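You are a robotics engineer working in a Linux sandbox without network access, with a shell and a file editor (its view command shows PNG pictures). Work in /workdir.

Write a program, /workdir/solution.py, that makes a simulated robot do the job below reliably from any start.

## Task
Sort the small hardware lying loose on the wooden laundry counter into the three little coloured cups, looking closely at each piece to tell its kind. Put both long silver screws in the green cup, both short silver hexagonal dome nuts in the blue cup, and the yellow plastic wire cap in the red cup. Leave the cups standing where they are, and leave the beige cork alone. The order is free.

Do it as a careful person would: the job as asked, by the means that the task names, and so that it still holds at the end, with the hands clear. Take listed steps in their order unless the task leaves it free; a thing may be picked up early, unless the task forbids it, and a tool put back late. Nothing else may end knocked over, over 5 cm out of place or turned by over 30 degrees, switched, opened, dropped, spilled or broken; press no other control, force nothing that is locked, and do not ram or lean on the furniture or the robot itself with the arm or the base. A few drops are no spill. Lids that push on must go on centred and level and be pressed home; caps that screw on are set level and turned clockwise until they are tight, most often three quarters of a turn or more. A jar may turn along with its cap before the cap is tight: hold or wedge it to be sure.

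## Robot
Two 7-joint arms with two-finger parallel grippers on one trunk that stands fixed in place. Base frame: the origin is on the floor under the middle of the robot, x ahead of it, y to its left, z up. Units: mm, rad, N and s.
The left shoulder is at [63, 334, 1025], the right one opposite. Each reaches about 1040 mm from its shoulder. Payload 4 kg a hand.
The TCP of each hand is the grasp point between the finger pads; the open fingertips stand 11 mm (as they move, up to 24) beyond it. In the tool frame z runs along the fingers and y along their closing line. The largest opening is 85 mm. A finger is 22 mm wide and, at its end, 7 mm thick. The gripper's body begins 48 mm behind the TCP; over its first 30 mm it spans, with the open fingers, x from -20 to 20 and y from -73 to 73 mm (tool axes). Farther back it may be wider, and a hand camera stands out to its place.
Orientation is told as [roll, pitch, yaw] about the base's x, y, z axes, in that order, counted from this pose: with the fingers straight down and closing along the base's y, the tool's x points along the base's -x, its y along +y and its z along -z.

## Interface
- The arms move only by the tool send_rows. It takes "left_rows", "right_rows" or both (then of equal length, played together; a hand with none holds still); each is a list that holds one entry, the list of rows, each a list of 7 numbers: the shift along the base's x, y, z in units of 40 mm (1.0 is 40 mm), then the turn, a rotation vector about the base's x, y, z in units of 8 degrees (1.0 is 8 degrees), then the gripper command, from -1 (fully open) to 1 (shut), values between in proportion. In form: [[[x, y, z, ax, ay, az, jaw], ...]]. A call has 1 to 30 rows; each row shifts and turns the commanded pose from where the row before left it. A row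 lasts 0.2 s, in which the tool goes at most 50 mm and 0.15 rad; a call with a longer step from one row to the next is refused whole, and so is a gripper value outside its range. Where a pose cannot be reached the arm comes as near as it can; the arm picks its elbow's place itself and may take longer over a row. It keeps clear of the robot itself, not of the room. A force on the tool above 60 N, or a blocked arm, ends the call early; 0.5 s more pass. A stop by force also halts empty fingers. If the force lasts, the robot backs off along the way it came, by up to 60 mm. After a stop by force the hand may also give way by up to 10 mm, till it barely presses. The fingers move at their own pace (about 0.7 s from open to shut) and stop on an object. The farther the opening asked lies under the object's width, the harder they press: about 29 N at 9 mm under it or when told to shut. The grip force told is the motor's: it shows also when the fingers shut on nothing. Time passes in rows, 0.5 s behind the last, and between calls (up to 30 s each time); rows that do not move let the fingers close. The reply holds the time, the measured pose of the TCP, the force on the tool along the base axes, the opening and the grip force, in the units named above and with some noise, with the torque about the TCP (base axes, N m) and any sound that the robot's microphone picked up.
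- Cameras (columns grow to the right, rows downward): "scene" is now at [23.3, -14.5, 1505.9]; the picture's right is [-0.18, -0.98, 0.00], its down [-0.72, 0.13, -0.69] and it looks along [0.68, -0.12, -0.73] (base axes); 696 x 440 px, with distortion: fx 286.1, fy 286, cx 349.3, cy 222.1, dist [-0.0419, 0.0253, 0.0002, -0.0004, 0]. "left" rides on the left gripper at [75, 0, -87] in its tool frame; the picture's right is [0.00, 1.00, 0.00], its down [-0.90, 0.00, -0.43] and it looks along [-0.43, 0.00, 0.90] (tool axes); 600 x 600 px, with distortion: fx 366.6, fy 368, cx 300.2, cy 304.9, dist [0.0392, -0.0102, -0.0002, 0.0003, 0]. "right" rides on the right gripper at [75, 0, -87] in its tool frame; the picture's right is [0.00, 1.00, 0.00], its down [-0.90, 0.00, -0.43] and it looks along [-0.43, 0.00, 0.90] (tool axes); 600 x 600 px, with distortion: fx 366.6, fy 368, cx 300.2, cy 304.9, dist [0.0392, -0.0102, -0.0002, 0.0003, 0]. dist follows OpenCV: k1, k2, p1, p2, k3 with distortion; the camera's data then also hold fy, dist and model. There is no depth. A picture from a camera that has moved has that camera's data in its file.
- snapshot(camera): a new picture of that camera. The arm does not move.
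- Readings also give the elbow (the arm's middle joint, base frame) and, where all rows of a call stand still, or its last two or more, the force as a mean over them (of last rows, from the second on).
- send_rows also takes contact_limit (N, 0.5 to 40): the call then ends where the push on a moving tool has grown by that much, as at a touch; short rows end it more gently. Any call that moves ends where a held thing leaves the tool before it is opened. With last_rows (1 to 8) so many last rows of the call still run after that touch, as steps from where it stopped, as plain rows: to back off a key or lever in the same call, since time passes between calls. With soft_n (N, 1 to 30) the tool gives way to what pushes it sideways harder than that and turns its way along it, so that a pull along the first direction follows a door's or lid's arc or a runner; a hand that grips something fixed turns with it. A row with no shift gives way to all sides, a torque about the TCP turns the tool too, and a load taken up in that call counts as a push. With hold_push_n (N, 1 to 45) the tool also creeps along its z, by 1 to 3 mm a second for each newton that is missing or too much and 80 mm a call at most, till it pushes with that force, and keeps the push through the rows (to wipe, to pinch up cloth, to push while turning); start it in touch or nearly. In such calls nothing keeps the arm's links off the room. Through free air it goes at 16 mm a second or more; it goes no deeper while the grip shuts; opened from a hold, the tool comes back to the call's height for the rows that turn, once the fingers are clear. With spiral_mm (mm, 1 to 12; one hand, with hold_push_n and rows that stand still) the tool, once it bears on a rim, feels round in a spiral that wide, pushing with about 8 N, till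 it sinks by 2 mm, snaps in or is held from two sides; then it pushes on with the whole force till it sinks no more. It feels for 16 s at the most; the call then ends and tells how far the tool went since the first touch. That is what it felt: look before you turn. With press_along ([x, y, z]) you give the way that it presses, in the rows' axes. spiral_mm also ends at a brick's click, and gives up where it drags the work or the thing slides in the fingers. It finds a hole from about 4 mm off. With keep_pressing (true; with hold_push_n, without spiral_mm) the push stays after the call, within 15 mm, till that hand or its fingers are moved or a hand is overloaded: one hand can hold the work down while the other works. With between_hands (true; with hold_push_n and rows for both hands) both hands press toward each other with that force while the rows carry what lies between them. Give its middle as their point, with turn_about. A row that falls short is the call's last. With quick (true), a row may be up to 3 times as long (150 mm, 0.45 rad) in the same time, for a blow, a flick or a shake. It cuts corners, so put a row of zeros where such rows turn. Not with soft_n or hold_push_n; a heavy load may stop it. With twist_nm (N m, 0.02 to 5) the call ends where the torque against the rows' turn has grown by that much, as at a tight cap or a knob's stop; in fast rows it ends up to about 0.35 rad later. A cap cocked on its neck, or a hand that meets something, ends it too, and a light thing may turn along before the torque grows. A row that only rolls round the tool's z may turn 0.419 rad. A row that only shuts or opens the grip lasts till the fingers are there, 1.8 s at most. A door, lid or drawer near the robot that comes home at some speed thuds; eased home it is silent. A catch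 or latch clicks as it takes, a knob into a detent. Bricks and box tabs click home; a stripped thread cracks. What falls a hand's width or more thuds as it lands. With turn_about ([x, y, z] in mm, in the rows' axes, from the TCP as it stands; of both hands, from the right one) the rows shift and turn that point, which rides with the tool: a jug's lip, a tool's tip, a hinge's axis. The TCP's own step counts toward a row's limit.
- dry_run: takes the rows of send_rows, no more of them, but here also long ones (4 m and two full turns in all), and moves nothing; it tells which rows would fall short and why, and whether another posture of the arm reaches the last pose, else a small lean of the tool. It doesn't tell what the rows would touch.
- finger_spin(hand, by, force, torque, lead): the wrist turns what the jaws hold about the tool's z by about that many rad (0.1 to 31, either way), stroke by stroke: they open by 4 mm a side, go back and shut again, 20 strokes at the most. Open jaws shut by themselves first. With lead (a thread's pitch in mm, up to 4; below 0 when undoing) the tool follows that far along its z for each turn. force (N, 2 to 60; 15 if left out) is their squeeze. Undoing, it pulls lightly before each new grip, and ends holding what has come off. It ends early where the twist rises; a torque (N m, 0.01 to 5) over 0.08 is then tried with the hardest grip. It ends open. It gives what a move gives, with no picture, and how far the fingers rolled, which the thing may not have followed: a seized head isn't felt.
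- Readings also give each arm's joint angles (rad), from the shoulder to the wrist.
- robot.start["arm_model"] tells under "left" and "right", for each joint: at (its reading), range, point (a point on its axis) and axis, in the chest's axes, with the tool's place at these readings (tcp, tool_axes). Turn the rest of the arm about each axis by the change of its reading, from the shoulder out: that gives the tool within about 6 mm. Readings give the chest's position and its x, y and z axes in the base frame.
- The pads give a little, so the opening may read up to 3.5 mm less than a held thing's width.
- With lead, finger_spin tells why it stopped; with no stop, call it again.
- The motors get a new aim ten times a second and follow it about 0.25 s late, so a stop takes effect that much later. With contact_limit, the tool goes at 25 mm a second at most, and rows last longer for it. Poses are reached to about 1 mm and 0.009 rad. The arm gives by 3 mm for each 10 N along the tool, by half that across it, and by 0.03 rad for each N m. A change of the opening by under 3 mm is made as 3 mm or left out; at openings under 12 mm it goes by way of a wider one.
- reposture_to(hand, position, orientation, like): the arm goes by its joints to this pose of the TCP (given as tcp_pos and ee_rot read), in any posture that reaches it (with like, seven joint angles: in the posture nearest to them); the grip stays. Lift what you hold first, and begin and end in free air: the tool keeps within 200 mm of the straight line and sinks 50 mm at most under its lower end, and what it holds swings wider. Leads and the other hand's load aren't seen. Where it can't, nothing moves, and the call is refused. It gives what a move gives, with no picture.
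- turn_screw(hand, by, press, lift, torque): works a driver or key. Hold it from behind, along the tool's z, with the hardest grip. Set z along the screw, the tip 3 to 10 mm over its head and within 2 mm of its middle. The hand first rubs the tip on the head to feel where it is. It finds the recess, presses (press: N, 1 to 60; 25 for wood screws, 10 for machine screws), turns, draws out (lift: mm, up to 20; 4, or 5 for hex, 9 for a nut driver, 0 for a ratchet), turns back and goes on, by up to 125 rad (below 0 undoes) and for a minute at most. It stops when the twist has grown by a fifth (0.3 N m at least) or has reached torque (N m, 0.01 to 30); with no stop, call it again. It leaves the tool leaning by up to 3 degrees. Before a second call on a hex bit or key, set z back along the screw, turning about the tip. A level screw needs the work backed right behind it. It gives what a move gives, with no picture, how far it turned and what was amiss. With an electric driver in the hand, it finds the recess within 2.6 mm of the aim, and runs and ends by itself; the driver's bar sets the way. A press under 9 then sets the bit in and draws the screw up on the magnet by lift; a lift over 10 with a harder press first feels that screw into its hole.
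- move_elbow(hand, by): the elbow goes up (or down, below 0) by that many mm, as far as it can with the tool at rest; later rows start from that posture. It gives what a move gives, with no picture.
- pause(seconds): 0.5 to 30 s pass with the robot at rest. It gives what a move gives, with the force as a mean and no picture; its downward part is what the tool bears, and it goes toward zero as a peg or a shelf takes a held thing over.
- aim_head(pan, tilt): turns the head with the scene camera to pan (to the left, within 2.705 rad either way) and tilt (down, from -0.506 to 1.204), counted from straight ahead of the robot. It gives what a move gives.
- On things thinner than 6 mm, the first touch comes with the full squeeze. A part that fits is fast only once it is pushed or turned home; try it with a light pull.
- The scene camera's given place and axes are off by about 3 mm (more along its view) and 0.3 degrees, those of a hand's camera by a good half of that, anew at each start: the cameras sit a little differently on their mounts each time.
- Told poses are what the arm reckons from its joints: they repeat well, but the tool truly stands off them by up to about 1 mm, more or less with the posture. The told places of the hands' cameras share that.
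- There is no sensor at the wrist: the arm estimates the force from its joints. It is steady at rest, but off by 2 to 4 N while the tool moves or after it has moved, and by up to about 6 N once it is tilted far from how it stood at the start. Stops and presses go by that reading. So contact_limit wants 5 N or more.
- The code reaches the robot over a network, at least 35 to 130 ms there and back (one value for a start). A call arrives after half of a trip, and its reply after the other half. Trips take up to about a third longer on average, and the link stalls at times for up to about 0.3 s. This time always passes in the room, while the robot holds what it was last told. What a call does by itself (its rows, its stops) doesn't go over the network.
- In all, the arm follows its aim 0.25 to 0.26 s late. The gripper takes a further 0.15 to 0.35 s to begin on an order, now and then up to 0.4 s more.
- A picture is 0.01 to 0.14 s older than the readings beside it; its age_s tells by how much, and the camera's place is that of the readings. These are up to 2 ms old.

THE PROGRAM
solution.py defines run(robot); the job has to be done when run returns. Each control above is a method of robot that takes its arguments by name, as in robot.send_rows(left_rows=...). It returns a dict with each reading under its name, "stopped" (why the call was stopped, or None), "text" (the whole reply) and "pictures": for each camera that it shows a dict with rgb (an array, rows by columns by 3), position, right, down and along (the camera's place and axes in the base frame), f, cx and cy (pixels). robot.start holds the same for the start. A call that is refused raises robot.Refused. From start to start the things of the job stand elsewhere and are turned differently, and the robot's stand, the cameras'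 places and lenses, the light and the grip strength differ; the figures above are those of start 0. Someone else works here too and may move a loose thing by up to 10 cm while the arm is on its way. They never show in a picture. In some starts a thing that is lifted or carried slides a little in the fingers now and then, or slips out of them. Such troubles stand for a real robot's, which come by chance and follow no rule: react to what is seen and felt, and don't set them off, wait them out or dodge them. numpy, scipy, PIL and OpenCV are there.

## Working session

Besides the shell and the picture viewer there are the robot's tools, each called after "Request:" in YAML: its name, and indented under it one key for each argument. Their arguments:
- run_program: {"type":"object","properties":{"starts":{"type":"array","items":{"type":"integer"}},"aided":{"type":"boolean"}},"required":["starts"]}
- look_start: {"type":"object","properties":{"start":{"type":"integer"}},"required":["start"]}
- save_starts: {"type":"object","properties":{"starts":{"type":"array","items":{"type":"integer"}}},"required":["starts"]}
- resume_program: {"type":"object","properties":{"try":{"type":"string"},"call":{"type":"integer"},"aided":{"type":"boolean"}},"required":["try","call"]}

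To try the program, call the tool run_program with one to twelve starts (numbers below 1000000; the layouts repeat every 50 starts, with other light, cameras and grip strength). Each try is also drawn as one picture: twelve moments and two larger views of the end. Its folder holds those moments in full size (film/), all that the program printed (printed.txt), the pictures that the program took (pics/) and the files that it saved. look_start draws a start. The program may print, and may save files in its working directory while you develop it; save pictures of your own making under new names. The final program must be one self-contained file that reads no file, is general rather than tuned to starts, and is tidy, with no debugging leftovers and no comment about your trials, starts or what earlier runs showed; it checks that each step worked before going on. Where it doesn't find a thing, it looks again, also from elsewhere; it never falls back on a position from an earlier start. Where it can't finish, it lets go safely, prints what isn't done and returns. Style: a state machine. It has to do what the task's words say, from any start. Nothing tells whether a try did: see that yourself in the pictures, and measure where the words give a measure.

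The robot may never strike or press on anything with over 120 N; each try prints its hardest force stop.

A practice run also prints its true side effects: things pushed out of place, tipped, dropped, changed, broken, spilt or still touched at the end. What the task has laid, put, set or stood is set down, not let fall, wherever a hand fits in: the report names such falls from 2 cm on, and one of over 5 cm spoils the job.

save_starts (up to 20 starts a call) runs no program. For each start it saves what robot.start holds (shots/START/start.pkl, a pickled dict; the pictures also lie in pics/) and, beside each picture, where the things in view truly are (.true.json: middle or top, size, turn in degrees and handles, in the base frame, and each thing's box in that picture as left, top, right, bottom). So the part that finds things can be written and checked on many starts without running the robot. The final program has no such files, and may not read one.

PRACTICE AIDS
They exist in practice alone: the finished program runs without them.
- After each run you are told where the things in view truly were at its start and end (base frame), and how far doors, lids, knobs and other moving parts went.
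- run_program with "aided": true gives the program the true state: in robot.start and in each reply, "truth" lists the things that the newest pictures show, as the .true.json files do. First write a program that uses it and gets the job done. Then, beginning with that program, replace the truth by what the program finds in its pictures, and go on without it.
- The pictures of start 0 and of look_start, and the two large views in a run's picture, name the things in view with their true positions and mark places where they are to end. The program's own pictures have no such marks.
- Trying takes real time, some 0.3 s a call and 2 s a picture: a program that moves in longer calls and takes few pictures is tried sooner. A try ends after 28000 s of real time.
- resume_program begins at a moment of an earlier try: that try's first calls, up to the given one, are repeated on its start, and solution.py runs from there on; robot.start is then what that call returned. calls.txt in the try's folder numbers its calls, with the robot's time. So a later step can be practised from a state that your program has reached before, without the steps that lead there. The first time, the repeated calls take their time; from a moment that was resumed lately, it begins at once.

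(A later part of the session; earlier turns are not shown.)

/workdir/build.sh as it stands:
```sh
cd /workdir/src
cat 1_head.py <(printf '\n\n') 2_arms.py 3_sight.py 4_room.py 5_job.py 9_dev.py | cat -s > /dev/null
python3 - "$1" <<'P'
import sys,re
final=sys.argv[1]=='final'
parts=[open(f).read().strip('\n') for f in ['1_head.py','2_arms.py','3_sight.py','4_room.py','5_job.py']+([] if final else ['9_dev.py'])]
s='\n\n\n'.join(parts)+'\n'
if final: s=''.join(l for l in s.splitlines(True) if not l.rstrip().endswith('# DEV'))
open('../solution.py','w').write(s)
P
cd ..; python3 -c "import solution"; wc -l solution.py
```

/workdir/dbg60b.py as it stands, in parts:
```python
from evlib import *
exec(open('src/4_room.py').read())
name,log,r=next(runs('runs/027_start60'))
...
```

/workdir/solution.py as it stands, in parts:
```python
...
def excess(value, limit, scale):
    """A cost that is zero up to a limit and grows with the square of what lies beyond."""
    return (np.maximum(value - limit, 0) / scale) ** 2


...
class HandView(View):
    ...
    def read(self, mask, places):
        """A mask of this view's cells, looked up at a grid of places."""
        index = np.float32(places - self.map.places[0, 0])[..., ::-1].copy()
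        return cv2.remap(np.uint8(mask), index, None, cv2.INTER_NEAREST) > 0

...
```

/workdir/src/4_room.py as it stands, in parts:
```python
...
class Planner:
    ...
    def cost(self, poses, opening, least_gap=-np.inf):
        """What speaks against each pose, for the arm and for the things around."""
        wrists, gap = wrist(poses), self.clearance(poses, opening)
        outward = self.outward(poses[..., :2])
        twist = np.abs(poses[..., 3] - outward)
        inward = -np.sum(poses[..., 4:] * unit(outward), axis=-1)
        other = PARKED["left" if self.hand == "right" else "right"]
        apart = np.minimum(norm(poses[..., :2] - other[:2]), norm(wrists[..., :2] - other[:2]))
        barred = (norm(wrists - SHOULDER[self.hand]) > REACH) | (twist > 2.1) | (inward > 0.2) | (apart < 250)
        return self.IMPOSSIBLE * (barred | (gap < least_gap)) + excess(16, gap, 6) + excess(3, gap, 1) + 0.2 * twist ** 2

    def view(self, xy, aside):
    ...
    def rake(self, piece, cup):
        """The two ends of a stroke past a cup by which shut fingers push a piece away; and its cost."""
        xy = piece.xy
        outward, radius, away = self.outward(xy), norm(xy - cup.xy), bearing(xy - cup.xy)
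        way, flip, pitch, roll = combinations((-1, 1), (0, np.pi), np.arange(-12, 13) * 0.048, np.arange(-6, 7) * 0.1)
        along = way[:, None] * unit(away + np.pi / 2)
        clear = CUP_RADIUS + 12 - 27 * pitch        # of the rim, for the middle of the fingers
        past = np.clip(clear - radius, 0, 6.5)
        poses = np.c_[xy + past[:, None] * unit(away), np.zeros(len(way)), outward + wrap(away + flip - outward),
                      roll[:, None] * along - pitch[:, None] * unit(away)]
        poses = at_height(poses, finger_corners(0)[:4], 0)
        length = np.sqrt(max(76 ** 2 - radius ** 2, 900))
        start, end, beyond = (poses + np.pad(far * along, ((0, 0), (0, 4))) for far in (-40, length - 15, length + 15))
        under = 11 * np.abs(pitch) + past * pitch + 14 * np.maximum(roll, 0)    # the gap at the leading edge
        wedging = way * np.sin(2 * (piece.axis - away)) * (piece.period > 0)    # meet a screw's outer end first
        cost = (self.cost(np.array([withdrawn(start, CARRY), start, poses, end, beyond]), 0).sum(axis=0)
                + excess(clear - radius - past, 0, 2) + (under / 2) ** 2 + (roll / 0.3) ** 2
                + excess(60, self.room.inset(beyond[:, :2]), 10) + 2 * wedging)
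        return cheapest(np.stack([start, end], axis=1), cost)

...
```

```bash
cd /workdir && cat src/5_job.py src/9_dev.py
```

```text
class State(Enum):
    PREPARE = auto()
    SURVEY = auto()
    CHOOSE = auto()
    SEARCH = auto()
    RAKE = auto()
    INSPECT_CUP = auto()
    INSPECT_PIECE = auto()
    APPROACH = auto()
    GRASP = auto()
    CARRY = auto()
    RELEASE = auto()
    CONFIRM = auto()
    SET_DOWN = auto()
    RECOVER = auto()
    FINISH = auto()


class Sorter:
    """The state machine. Each state is the method of its name, which returns the next state."""
    TRIES_PER_PLACE, TRIES, CARRIES, TROUBLES = 5, 30, 4, 30

    def __init__(self, robot):
        self.robot = robot
        self.arms = Arms(robot)
        self.skews = {hand: [] for hand in HANDS}
        self.room = None
        self.unseen = []        # places still to be surveyed
        self.lookouts = []      # places to look at, and from how far aside, while something is missing
        self.strays = []        # what the latest of those views showed close to the cups
        self.tried = []         # places where a piece was gone for
        self.failed = []        # grasp poses that did not end with the piece in the fingers
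        self.sorted = {name: 0 for name in KINDS}
        self.troubles = 0
        self.hand = None        # the hand that is over the counter
        self.piece = None       # the piece in work
        self.contents = None    # of its cup, before it goes in
        self.goal = None        # the planned pose of its grasp or release
        self.gripped = None     # the pose in which it was gripped, while it is carried
        self.carries = 0
        self.let_go = False     # whether it was let go inside its cup

    def run(self):
        state = State.PREPARE
        while state is not State.FINISH:
            try:
                state = getattr(self, state.name.lower())()
            except Exception as trouble:    # whatever ends a step, the hands must not be left as they are
                print(f"{state.name.lower()}: {trouble}")
                if not isinstance(trouble, (Hindered, self.robot.Refused)): import traceback; print("CRASH", traceback.format_exc()[-600:])  # DEV
                self.troubles += 1
                state = State.RECOVER if self.troubles < self.TROUBLES else State.FINISH
        self.finish()

    # Moving and looking.

    def rise(self):
        """Takes the working hand up to travel height, with its fingers as they are."""
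        pose = self.arms.pose(self.hand)
        if pose[2] < TOP + TRAVEL - 5:
            clear = withdrawn(pose, max(TOP + CARRY - pose[2], 0))
            self.arms.move(self.hand, clear, Planner(self.room, self.hand).raised(clear, self.arms.asked[self.hand]))

    def park(self):
        if self.hand:
            self.rise()
            self.arms.send(self.hand, self.arms.rows(self.hand, [GATE[self.hand]], 42))
            self.arms.fold(self.hand)
            self.hand = None

    def travel(self, hand, pose, opening):
        """Brings a hand to a high pose over the counter, with the other one parked."""
        if hand == self.hand:
            self.rise()
            self.arms.move(hand, *Planner(self.room, hand).way(self.arms.pose(hand), pose, opening), opening=opening)
        else:
            self.park()
            self.hand = hand
            self.arms.move(hand, GATE[hand], pose, opening=opening)

    def glance(self, calibrate=False):
        """Takes a picture with the working hand and notes what it shows."""
        picture = self.robot.snapshot(camera=self.hand)["pictures"][self.hand]
        opening, skews = self.arms.opening(self.hand), self.skews[self.hand]
        if calibrate:
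            skews.append(finger_skew(View(picture), opening))
        view = HandView(picture, opening, np.median(skews or [np.zeros(2)], axis=0), self.room)
        self.room.absorb(view)
        return view

    def look(self, xy, aside=(0, 0), hand=None):
        """Looks down on a place, with the hand that suits; the given or the working one is preferred."""
        plans = {each: Planner(self.room, each).view(xy, aside) for each in HANDS}
        hand = min(HANDS, key=lambda each: plans[each][1] - 10 * (each == hand) - 1.5 * (each == self.hand))
        if plans[hand][1] > Planner.IMPOSSIBLE:
            raise Hindered(f"no camera reaches over {xy.round()}")
        self.travel(hand, plans[hand][0], WIDE)
        return self.glance()

    def sweep(self, depths, columns):
        """Places across the counter from right to left, at these depths behind its front edge."""
        ys = np.linspace(self.room.low[1] + 220, self.room.high[1] - 130, columns)
        return [np.array([self.room.low[0] + depth, y])
                for n, y in enumerate(ys) for depth in depths[::(-1) ** n]]

    def plan_search(self, *places):
        """Lines up views of these places from above and all round, and then of the whole counter."""
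        places = [*places, *(cup.xy for cup in self.room.named(*CUPS))]
        around = [(xy, 150 * unit(angle)) for xy in places for angle in np.pi / 4 + np.arange(4) * np.pi / 2]
        whole = [(xy, (0, 0)) for xy in self.sweep((40, 210, 400), 5)]
        self.lookouts = [(xy, (0, 0)) for xy in places[:1]] + around[:4] + whole + around[4:]

    # The piece in work.

    @property
    def kind(self):
        return KINDS[self.piece.name]

    def earlier_tries(self, piece):
        return sum(norm(place - piece.xy) < 15 for place in self.tried)

    def underside(self, pose):
        """The outline of the piece's underside, in the frame of the hand that grips it at this pose."""
        ring = unit(np.arange(8) * np.pi / 4) * [self.kind.length / 2, self.kind.width / 2]
        ring = self.piece.xy + ring @ unit(self.piece.axis + np.array([0, np.pi / 2]))
        return (np.c_[ring, np.full(8, TOP)] - pose[:3]) @ axes(pose)

    def plan_release(self, hand, gripped, opening):
        cup = self.room.cup(self.kind.cup)
        if cup is None:
            return None, np.inf
        return Planner(self.room, hand, cup).release(cup, self.kind, self.underside(gripped), opening, self.contents)

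    def plan_grasp(self):
        """The hand and pose that serve best to take the piece and bring it to its cup."""
        bias = self.kind.spacing / 2 * (-1) ** self.sorted[self.piece.name]
        failed = [pose[3] for pose in self.failed if norm(pose[:2] - self.piece.xy) < 20]
        plans = []
        for hand in HANDS:
            pose, cost = Planner(self.room, hand, self.piece).grasp(self.piece, bias, failed)
            if cost < Planner.RISKY:
                onward = self.plan_release(hand, pose, loosened(self.kind.width - 2))[1]
                plans.append((cost + min(onward, HANDOVER) + 0.5 * (hand != self.hand), hand, pose))
                print("   plan", self.piece.name, hand, pose.round(2), round(cost, 1), round(onward, 1))  # DEV
        if not plans:
            raise Hindered(f"the {self.piece.name} is out of reach")
        return min(plans, key=lambda plan: plan[0])[1:]

    def hover(self, hand, opening):
        """Brings a hand to just above the planned pose."""
        above = withdrawn(self.goal, CARRY)
        self.travel(hand, Planner(self.room, hand).raised(above, opening), opening)
        self.arms.move(hand, above, contact_limit=12)

    def touch_down(self):
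        """Lowers the fingers from there till they touch the counter."""
        self.arms.move(self.hand, withdrawn(self.goal, CARRY - 6), withdrawn(self.goal, LOW + 3))
        if self.arms.feel(self.hand, withdrawn(self.goal, 4), 5):
            raise Hindered(f"the fingers met something beside the {self.piece.name}")
        self.arms.feel(self.hand, shifted(self.goal, z=-8), 1.5)
        print("   touch", (self.arms.pose(self.hand) - self.goal).round(2))  # DEV

    def holding(self):
        return self.gripped is not None and self.arms.opening(self.hand) > EMPTY

    def check_hold(self):
        if not self.holding():
            raise Hindered(f"the {self.piece.name} slipped out")

    def carry_to(self, goal, opening):
        """Takes the piece low over the counter, past the other cups and the cork, to above a pose."""
        points = np.r_[self.underside(self.gripped), finger_corners(opening)]
        here = self.arms.pose(self.hand)
        start, above = at_height([here, goal], points, CARRY)
        shun = [thing for thing in self.room.named(*CUPS, "cork") if thing.name != self.kind.cup]
        self.arms.move(self.hand, start, *Planner(self.room, self.hand).route(start, above, opening, shun), step=30)
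        self.check_hold()

    def lay_down(self):
        """Lowers the piece till it touches what is under it, and lets go."""
        here = self.arms.pose(self.hand)
        self.arms.feel(self.hand, shifted(here, z=self.gripped[2] - here[2] - 3), 4)
        self.arms.grip(self.hand, loosened(self.arms.opening(self.hand)))
        self.gripped = None

    # The states.

    def prepare(self):
        """Parks both hands, with their cameras ahead, and finds the counter."""
        for hand in HANDS[::(-1) ** self.troubles]:
            self.arms.fold(hand)
        self.robot.aim_head(pan=-0.15 + 0.3 * np.sin(2 * self.troubles), tilt=0.72)
        self.room = Room(*counter_corners(View(self.robot.snapshot(camera="scene")["pictures"]["scene"])))
        self.unseen = self.sweep((90, 320), 4)
        self.plan_search()
        return State.SURVEY

    def survey(self):
        """Looks over the whole of the counter that is within reach."""
        while self.unseen:
            self.look(self.unseen.pop(0))
        self.plan_search()
        return State.CHOOSE

    def choose(self):
        """Picks the next loose piece, from left to right; searches on if there is none but should be."""
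        if len(self.tried) >= self.TRIES:
            return State.FINISH
        loose = [piece for piece in self.room.named(*KINDS) if self.room.cup(KINDS[piece.name].cup)]
        for pieces in (loose, self.strays if self.undone() else []):
            pieces = [piece for piece in pieces if self.earlier_tries(piece) < self.TRIES_PER_PLACE]
            if pieces:
                self.piece = min(pieces, key=lambda piece: 1000 * self.earlier_tries(piece) - piece.xy[1])
                self.tried.append(self.piece.xy)
                tight = nearest(self.room.named(*CUPS), self.piece.xy, TIGHT) and self.earlier_tries(self.piece) % 2
                return State.RAKE if tight or self.piece in self.strays else State.INSPECT_CUP
        return State.SEARCH if self.undone() and self.lookouts else State.FINISH

    def search(self):
        self.strays = self.look(*self.lookouts.pop(0)).strays()
        return State.CHOOSE

    def rake(self):
        """Pushes a piece out from under a cup's rim, to where it can be told and gripped."""
        known, self.strays = self.piece, []
        cup = nearest(self.room.named(*CUPS), known.xy, np.inf)
        view = self.look(known.xy, 130 * unit(bearing(known.xy - cup.xy)), self.hand)
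        self.room.forget(known)
        self.plan_search(known.xy)
        seen, cup = nearest(view.strays() + view.hardware, known.xy, 25), self.room.cup(cup.name)
        if seen is None or cup is None:
            return State.CHOOSE
        self.room.clear(seen.xy, 26)
        plans = {hand: Planner(self.room, hand, cup).rake(seen, cup) for hand in HANDS}
        hand = min(HANDS, key=lambda each: plans[each][1] - (each == self.hand))
        (self.goal, end), cost = plans[hand]
        print("   rake", hand, seen.xy.round(1), cup.xy.round(1), self.goal.round(2), end[:2].round(), round(cost, 1))  # DEV
        if cost > Planner.RISKY:
            raise Hindered(f"the fingers cannot reach under the {cup.name} cup's rim")
        self.hover(hand, 0)
        self.touch_down()
        start, stroke = shifted(self.arms.pose(hand), z=0.8), end - self.goal
        self.arms.move(hand, start)
        self.arms.move(hand, start + stroke, start + 0.92 * stroke, step=5, contact_limit=12)
        self.plan_search(end[:2], cup.xy)
        return State.SEARCH

    def inspect_cup(self):
        """Checks where the piece's cup stands and what it holds so far."""
        self.contents = Contents(0, np.zeros(2))
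        hand, _ = self.plan_grasp()
        known = self.room.cup(self.kind.cup)
        view = self.look(known.xy, hand=hand)
        cup = view.nearest(known.name, known.xy, 40)
        if cup is None:
            self.room.forget(known)
            self.plan_search(known.xy)
            return State.CHOOSE
        self.contents = view.contents(cup)
        print("   contents", self.contents)  # DEV
        return State.INSPECT_PIECE

    def inspect_piece(self):
        """Looks at the piece from above, past a cup's rim if need be, to tell its kind and how it lies."""
        again = self.earlier_tries(self.piece) - 1
        aside = 50 * min(again, 1) * unit(2.1 * again)
        for cup in self.room.named(*CUPS):
            away = self.piece.xy - cup.xy
            aside = aside + np.clip(10 * (54 - norm(away)), 0, 150) * unit(bearing(away))
        known = self.piece
        seen = self.look(known.xy, aside, self.hand).nearest(known.name, known.xy, 20)
        if seen is None:
            self.room.forget(known)
            self.plan_search(known.xy)
            return State.CHOOSE
        self.piece = seen
        return State.APPROACH

    def approach(self):
        """Hovers over the piece, checks that it is still there and takes its place from close by."""
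        hand, self.goal = self.plan_grasp()
        self.hover(hand, self.kind.opening)
        seen = self.glance(calibrate=True).nearest(self.piece.name, self.piece.xy, 8)
        if self.room.cup(self.kind.cup) is None:
            self.plan_search(self.piece.xy)
            return State.CHOOSE
        if seen is None and self.piece in self.room.things:
            return State.GRASP
        if seen is None or (seen.name == "screw" and abs(wrap(seen.axis - self.piece.axis, np.pi)) > 0.2):
            self.plan_search(self.piece.xy)
            return State.CHOOSE
        print("   refine", (seen.xy - self.piece.xy).round(1), self.skews[hand][-1].round(1))  # DEV
        self.goal[:2] += seen.xy - self.piece.xy
        self.piece = seen
        return State.GRASP

    def grasp(self):
        """Touches the counter on both sides of the piece, shuts the fingers and lifts."""
        hand, kind = self.hand, self.kind
        self.failed.append(self.goal)
        self.touch_down()
        roll = abs(axes(self.goal)[2, 1])
        if roll > 0.7 * kind.roll:      # sink in stages, or the upper finger passes over the piece
            for opening in (kind.width + 5, kind.width):
                self.arms.grip(hand, opening)
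                self.arms.feel(hand, shifted(self.goal, z=-12), 1.5)
                print("   sink", (self.arms.pose(hand) - self.goal).round(2))  # DEV
        pose = shifted(self.arms.pose(hand), z=max(kind.tip_gap - (self.goal[2] - TOP), 0.6 - 5 * roll))
        self.arms.move(hand, pose)
        if not kind.held[0] < self.arms.grip(hand, 0) < kind.held[1]:
            self.arms.grip(hand, kind.opening)
            self.plan_search(self.piece.xy)
            raise Hindered(f"the fingers missed the {self.piece.name}")
        self.failed.pop()
        self.room.forget(self.piece)
        self.gripped, self.carries, self.let_go = pose, 0, False
        self.arms.move(hand, withdrawn(pose, CARRY), step=15)
        self.check_hold()
        return State.CARRY

    def carry(self):
        """Carries the piece to its cup, and checks where the cup stands now."""
        self.carries += 1
        opening = loosened(self.arms.opening(self.hand))
        self.goal, cost = self.plan_release(self.hand, self.gripped, opening)
        if cost > HANDOVER or self.carries > self.CARRIES:
            return State.SET_DOWN
        known = self.room.cup(self.kind.cup)
        self.carry_to(self.goal, opening)
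        view = self.glance()
        seen = view.nearest(known.name, known.xy, 6)
        if seen:
            print("   cup", (seen.xy - known.xy).round(1), round(seen.quality, 2), "cost", round(cost, 1))  # DEV
            self.goal[:2] += seen.xy - known.xy
        elif self.room.cup(known.name) is not known or not view.shows(known):
            self.plan_search(known.xy)
            return State.CARRY
        return State.RELEASE

    def release(self):
        """Sets the piece down inside the cup and lifts the fingers out."""
        hand, cup = self.hand, self.room.cup(self.kind.cup)
        above = np.r_[self.goal[:2], self.arms.pose(hand)[2], self.goal[3:]]
        self.arms.move(hand, above)
        self.arms.feel(hand, self.goal, 5)
        self.check_hold()
        print("   release", self.goal.round(2), (self.arms.pose(hand) - self.goal).round(2), "load", (carried(self.arms.pose(hand), self.underside(self.gripped)).mean(axis=0) - np.r_[cup.xy, TOP + 4]).round(1))  # DEV
        if self.arms.pose(hand)[2] > self.goal[2] + 8 or not self.glance().shows(cup):
            self.arms.move(hand, above, step=12)
            return State.CARRY
        width = self.arms.opening(hand)
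        self.arms.grip(hand, loosened(width))
        self.gripped, self.let_go = None, True
        self.arms.move(hand, above, step=12)
        if not self.glance().nearest(cup.name, cup.xy, 10):     # the cup may hang on the fingers
            self.arms.feel(hand, shifted(self.goal, z=3), 5)
            self.arms.grip(hand, max(width + 1, 12))
            self.arms.move(hand, above, step=12)
        return State.CONFIRM

    def confirm(self):
        """Looks into the cup to see that the piece lies in it."""
        known = self.room.cup(self.kind.cup)
        if known is None:
            return State.CHOOSE
        loose = len(self.room.named(self.piece.name))
        view = self.look(known.xy, hand=self.hand)
        cup = view.nearest(known.name, known.xy, 120)
        area = view.contents(cup).area if cup else 0
        print("   area", area, "before", self.contents.area)  # DEV
        covered = self.let_go and area > TRACE and len(self.room.named(self.piece.name)) <= loose
        if area > self.contents.area + TRACE or covered:
            self.sorted[self.piece.name] += 1
        elif self.let_go:
            self.plan_search(known.xy)
        return State.CHOOSE

    def set_down(self):
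        """Puts the piece on a free place that both hands reach, to be taken anew."""
        opening = loosened(self.arms.opening(self.hand))
        rest = Planner(self.room, self.hand).rest(self.gripped, self.kind.opening)
        self.carry_to(rest, opening)
        self.lay_down()
        self.look(rest[:2], hand=self.hand)
        return State.CHOOSE

    def recover(self):
        """Goes on from wherever a step was hindered."""
        if self.room is None:
            return State.PREPARE
        if self.holding():
            if self.carries <= self.CARRIES:
                return State.CARRY
            self.lay_down()
        if self.gripped is not None:
            self.gripped = None
            place = self.arms.pose(self.hand)[:2]
            self.plan_search(place)
            loose = len(self.room.named(self.piece.name))
            self.look(place, hand=self.hand)
            return State.CHOOSE if len(self.room.named(self.piece.name)) > loose else State.CONFIRM
        self.park()
        return State.SURVEY if self.unseen else State.CHOOSE

    def undone(self):
        """What is not yet in its cup."""
        return [f"{kind.count - self.sorted[name]} of {kind.count} {name}(s) not in the {kind.cup} cup"
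                for name, kind in KINDS.items() if self.sorted[name] < kind.count]

    def finish(self):
        """Lets go of what is still held, takes the hand away and tells how the job stands."""
        try:
            if self.holding():
                self.lay_down()
            self.park()
        except (Hindered, self.robot.Refused) as trouble:
            print(f"The {self.hand} hand could not be parked: {trouble}")
        print("Not done: " + "; ".join(self.undone()) if self.undone() else "All five pieces are in their cups.")


def run(robot):
    Sorter(robot).run()


_DROP, _RIM = 0.0, False


class _Spy:
    def __init__(s, robot):
        s._r = robot; s.start = robot.start; s.Refused = robot.Refused; s.last = robot.start; s.n = 0; s.log = []; s.state = ""; s.T = {}
    def __getattr__(s, name):
        def call(**kw):
            if name == "send_rows" and s.state == "CARRY" and _DROP:
                if "rng" not in s.__dict__: s.rng = np.random.default_rng(int(s.start["pictures"]["scene"]["rgb"].sum())); s.drops = 0
                key = "left_rows" if "left_rows" in kw else "right_rows"; rows = kw[key][0]
                if len(rows) > 3 and s.drops < 4 and s.rng.random() < _DROP:
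                    k = int(s.rng.integers(1, len(rows) - 1)); s.drops += 1
                    if _RIM:
                        R = np.array(rows); left = np.cumsum(R[::-1, :2], axis=0)[::-1] * 40; d = norm(left); want = s.rng.uniform(33, 44)
                        k = max(int(np.sum(d > want)) - 1, 0); part = np.clip((d[k] - want) / (norm(R[k, :2]) * 40 + 1e-6), 0, 1)
                        s._r.send_rows(**{key: [rows[:k] + [(R[k, :6] * part).tolist() + [1]]]}); s.n += 1
                        rows = [[0] * 6 + [0.4]]
                    else:
                        rows = rows[:k - 1] + [row[:6] + [0.4] for row in rows[k - 1:k + 2]]
                    s._r.send_rows(**{key: [rows]}); r = s._r.send_rows(**{key: [[[0] * 6 + [1]]]}); s.n += 2
                    s.last = r; print("INJECTED at", r[key[:-5] + "_tcp_pos"], k, "of", len(kw[key][0]))
                    return dict(r, stopped="injected drop")
            r = getattr(s._r, name)(**kw); s.n += 1
            if "clock" in r: s.last = r
            if "truth" in r: s.T = r["truth"]
            if name == "snapshot":
                c = kw["camera"]
                s.log.append(dict(n=s.n, cam=c, pic=r["pictures"][c], truth=r.get("truth"), state=s.state,
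                                  opening=s.last.get(c + "_gripper_width")))
            if name in ("send_rows", "reposture_to", "move_elbow"):
                h = kw.get("hand") or ("left" if "left_rows" in kw else "right")
                print(f"  #{s.n} {name[:4]} t{r['clock']} {h[0]} {r[h+'_tcp_pos']} w{r[h+'_gripper_width']} F{r[h+'_force']} q{np.round(r[h+'_joint angles'],2).tolist()} el{np.round(r[h+'_elbow']).tolist()}", (r["stopped"] or "")[:110],
                      [l[:150] for l in r["text"].splitlines() if "short" in l or "sound" in l or "heard" in l] or "")
            return r
        return call


def run(robot):
    import pickle
    np.set_printoptions(suppress=True, linewidth=200)
    spy = _Spy(robot)
    job = Sorter(spy)
    def wrapstate(name, f):
        def g():
            spy.state = name
            print("STATE", name, spy.n, job.piece.name + str(job.piece.xy.round(1)) if job.piece else "")
            return f()
        return g
    for st in State:
        setattr(job, st.name.lower(), wrapstate(st.name, getattr(job, st.name.lower())))
    try:
        job.run()
    finally:
        for l in spy.log:
            l["pic"] = dict(l["pic"], rgb=cv2.imencode(".png", l["pic"]["rgb"])[1])
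        pickle.dump(dict(log=spy.log, room=(job.room.low, job.room.high) if job.room else None), open("log.pkl", "wb"))
        print("END" + " " * 3000)
```

```bash
cd /workdir && ls runs/030_start119/pics | tail -8 && sed -n '/#11[0-9] /p;/^grasp/p' runs/030_start119/printed.txt | cut -c1-200
```

```text
191_right.json
191_right.png
195_right.json
195_right.png
198_right.json
198_right.png
201_right.json
201_right.png
  #110 send t199.2 r [836.9, -387.5, 927.7] w30.7 F[-1.0, 0.2, 1.4] q[-0.08, 1.11, -0.01, 0.42, 0.0, 1.33, 0.58] el[436.0, -365.0, 1211.0] stopped in row 9 (right hand): the force on the tool changed 
  #111 send t200.4 r [836.9, -387.5, 927.7] w22.9 F[-0.5, -0.2, 0.7] q[-0.08, 1.11, -0.01, 0.42, 0.0, 1.33, 0.58] el[436.0, -365.0, 1211.0]  
  #112 send t202.1 r [836.7, -387.5, 927.6] w22.9 F[-1.3, -0.2, 1.5] q[-0.08, 1.11, -0.01, 0.41, 0.0, 1.33, 0.58] el[436.0, -365.0, 1211.0] stopped in row 5 (right hand): the force on the tool changed
  #113 send t203.3 r [836.8, -387.5, 927.6] w17.7 F[-1.0, -0.1, 0.4] q[-0.08, 1.11, -0.01, 0.41, 0.0, 1.33, 0.58] el[436.0, -365.0, 1211.0]  
  #114 send t204.9 r [836.6, -387.5, 927.4] w17.7 F[-1.8, 0.4, 0.5] q[-0.08, 1.12, -0.01, 0.41, 0.0, 1.33, 0.58] el[436.0, -365.0, 1210.0] stopped in row 5 (right hand): the force on the tool changed 
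  #115 send t205.7 r [836.9, -387.6, 927.5] w17.7 F[-1.4, 0.3, -0.1] q[-0.08, 1.11, -0.01, 0.41, 0.0, 1.33, 0.58] el[436.0, -365.0, 1210.0]  
  #116 send t206.9 r [837.3, -387.4, 931.7] w11.5 F[-1.5, 0.9, 4.4] q[-0.08, 1.11, -0.01, 0.41, 0.0, 1.33, 0.58] el[435.0, -365.0, 1212.0]  
  #117 send t208.1 r [826.9, -387.5, 955.0] w0.0 F[-0.8, 0.4, -0.8] q[-0.08, 1.08, -0.01, 0.4, 0.0, 1.38, 0.58] el[429.0, -365.0, 1224.0] stopped in row 3 (right hand): the held thing left the tool; t
grasp: stopped in row 3 (right hand): the held thing left the tool; the commanded pose is now the measured one
  #118 send t210.0 r [773.4, -384.0, 1066.9] w0.0 F[-1.2, -0.2, -0.1] q[-0.08, 0.88, -0.01, 0.46, 0.0, 1.52, 0.58] el[382.0, -362.0, 1293.0]  
  #119 send t211.8 r [788.0, -387.9, 1069.8] w85.2 F[-1.1, -0.3, 1.1] q[-0.09, 0.93, 0.03, 0.35, -0.06, 1.56, 0.1] el[396.0, -365.0, 1276.0]  
```

View /workdir/runs/030_start119/pics/168_right.png

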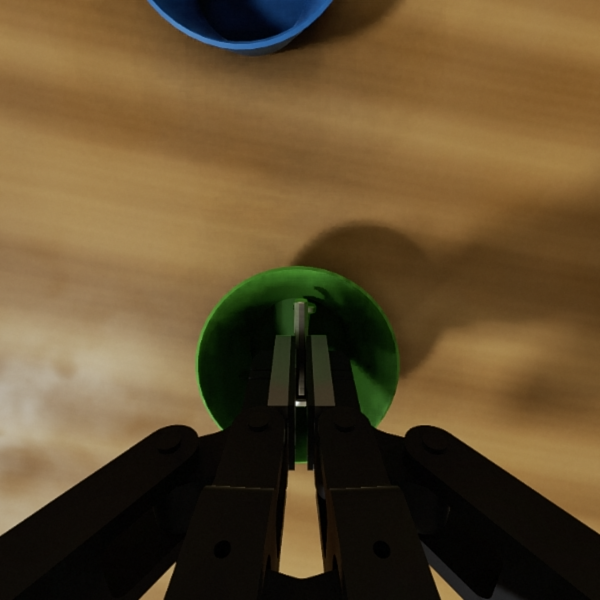

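View /workdir/runs/030_start119/pics/201_right.png

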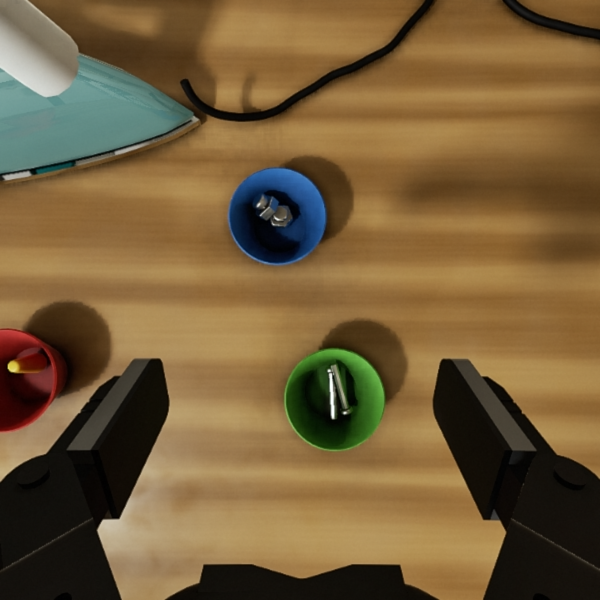

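```bash
cd /workdir && python3 - <<'P'
p='src/4_room.py'
s=open(p).read()
a="""        return self.IMPOSSIBLE * (barred | (gap < least_gap)) + excess(16, gap, 6) + excess(3, gap, 1) + 0.2 * twist ** 2
"""
b="""        crowded = excess(16, gap, 6) + excess(3, gap, 1)
        return self.IMPOSSIBLE * (barred | (gap < least_gap)) + crowded + 0.2 * twist ** 2
"""
assert a in s; s=s.replace(a,b)
a="""        start, end, beyond = (poses + np.pad(far * along, ((0, 0), (0, 4))) for far in (-40, length - 15, length + 15))
"""
b="""        start, end, beyond = (poses + np.pad(far * along, ((0, 0), (0, 4)))
                              for far in (-40, length - 15, length + 15))
"""
assert a in s; s=s.replace(a,b)
open(p,'w').write(s)
P
bash build.sh final && awk 'length>117{print FILENAME": "FNR": "length}' solution.py; bash build.sh dev
```

```text
1226 solution.py
solution.py: 754: 118
1298 solution.py
```

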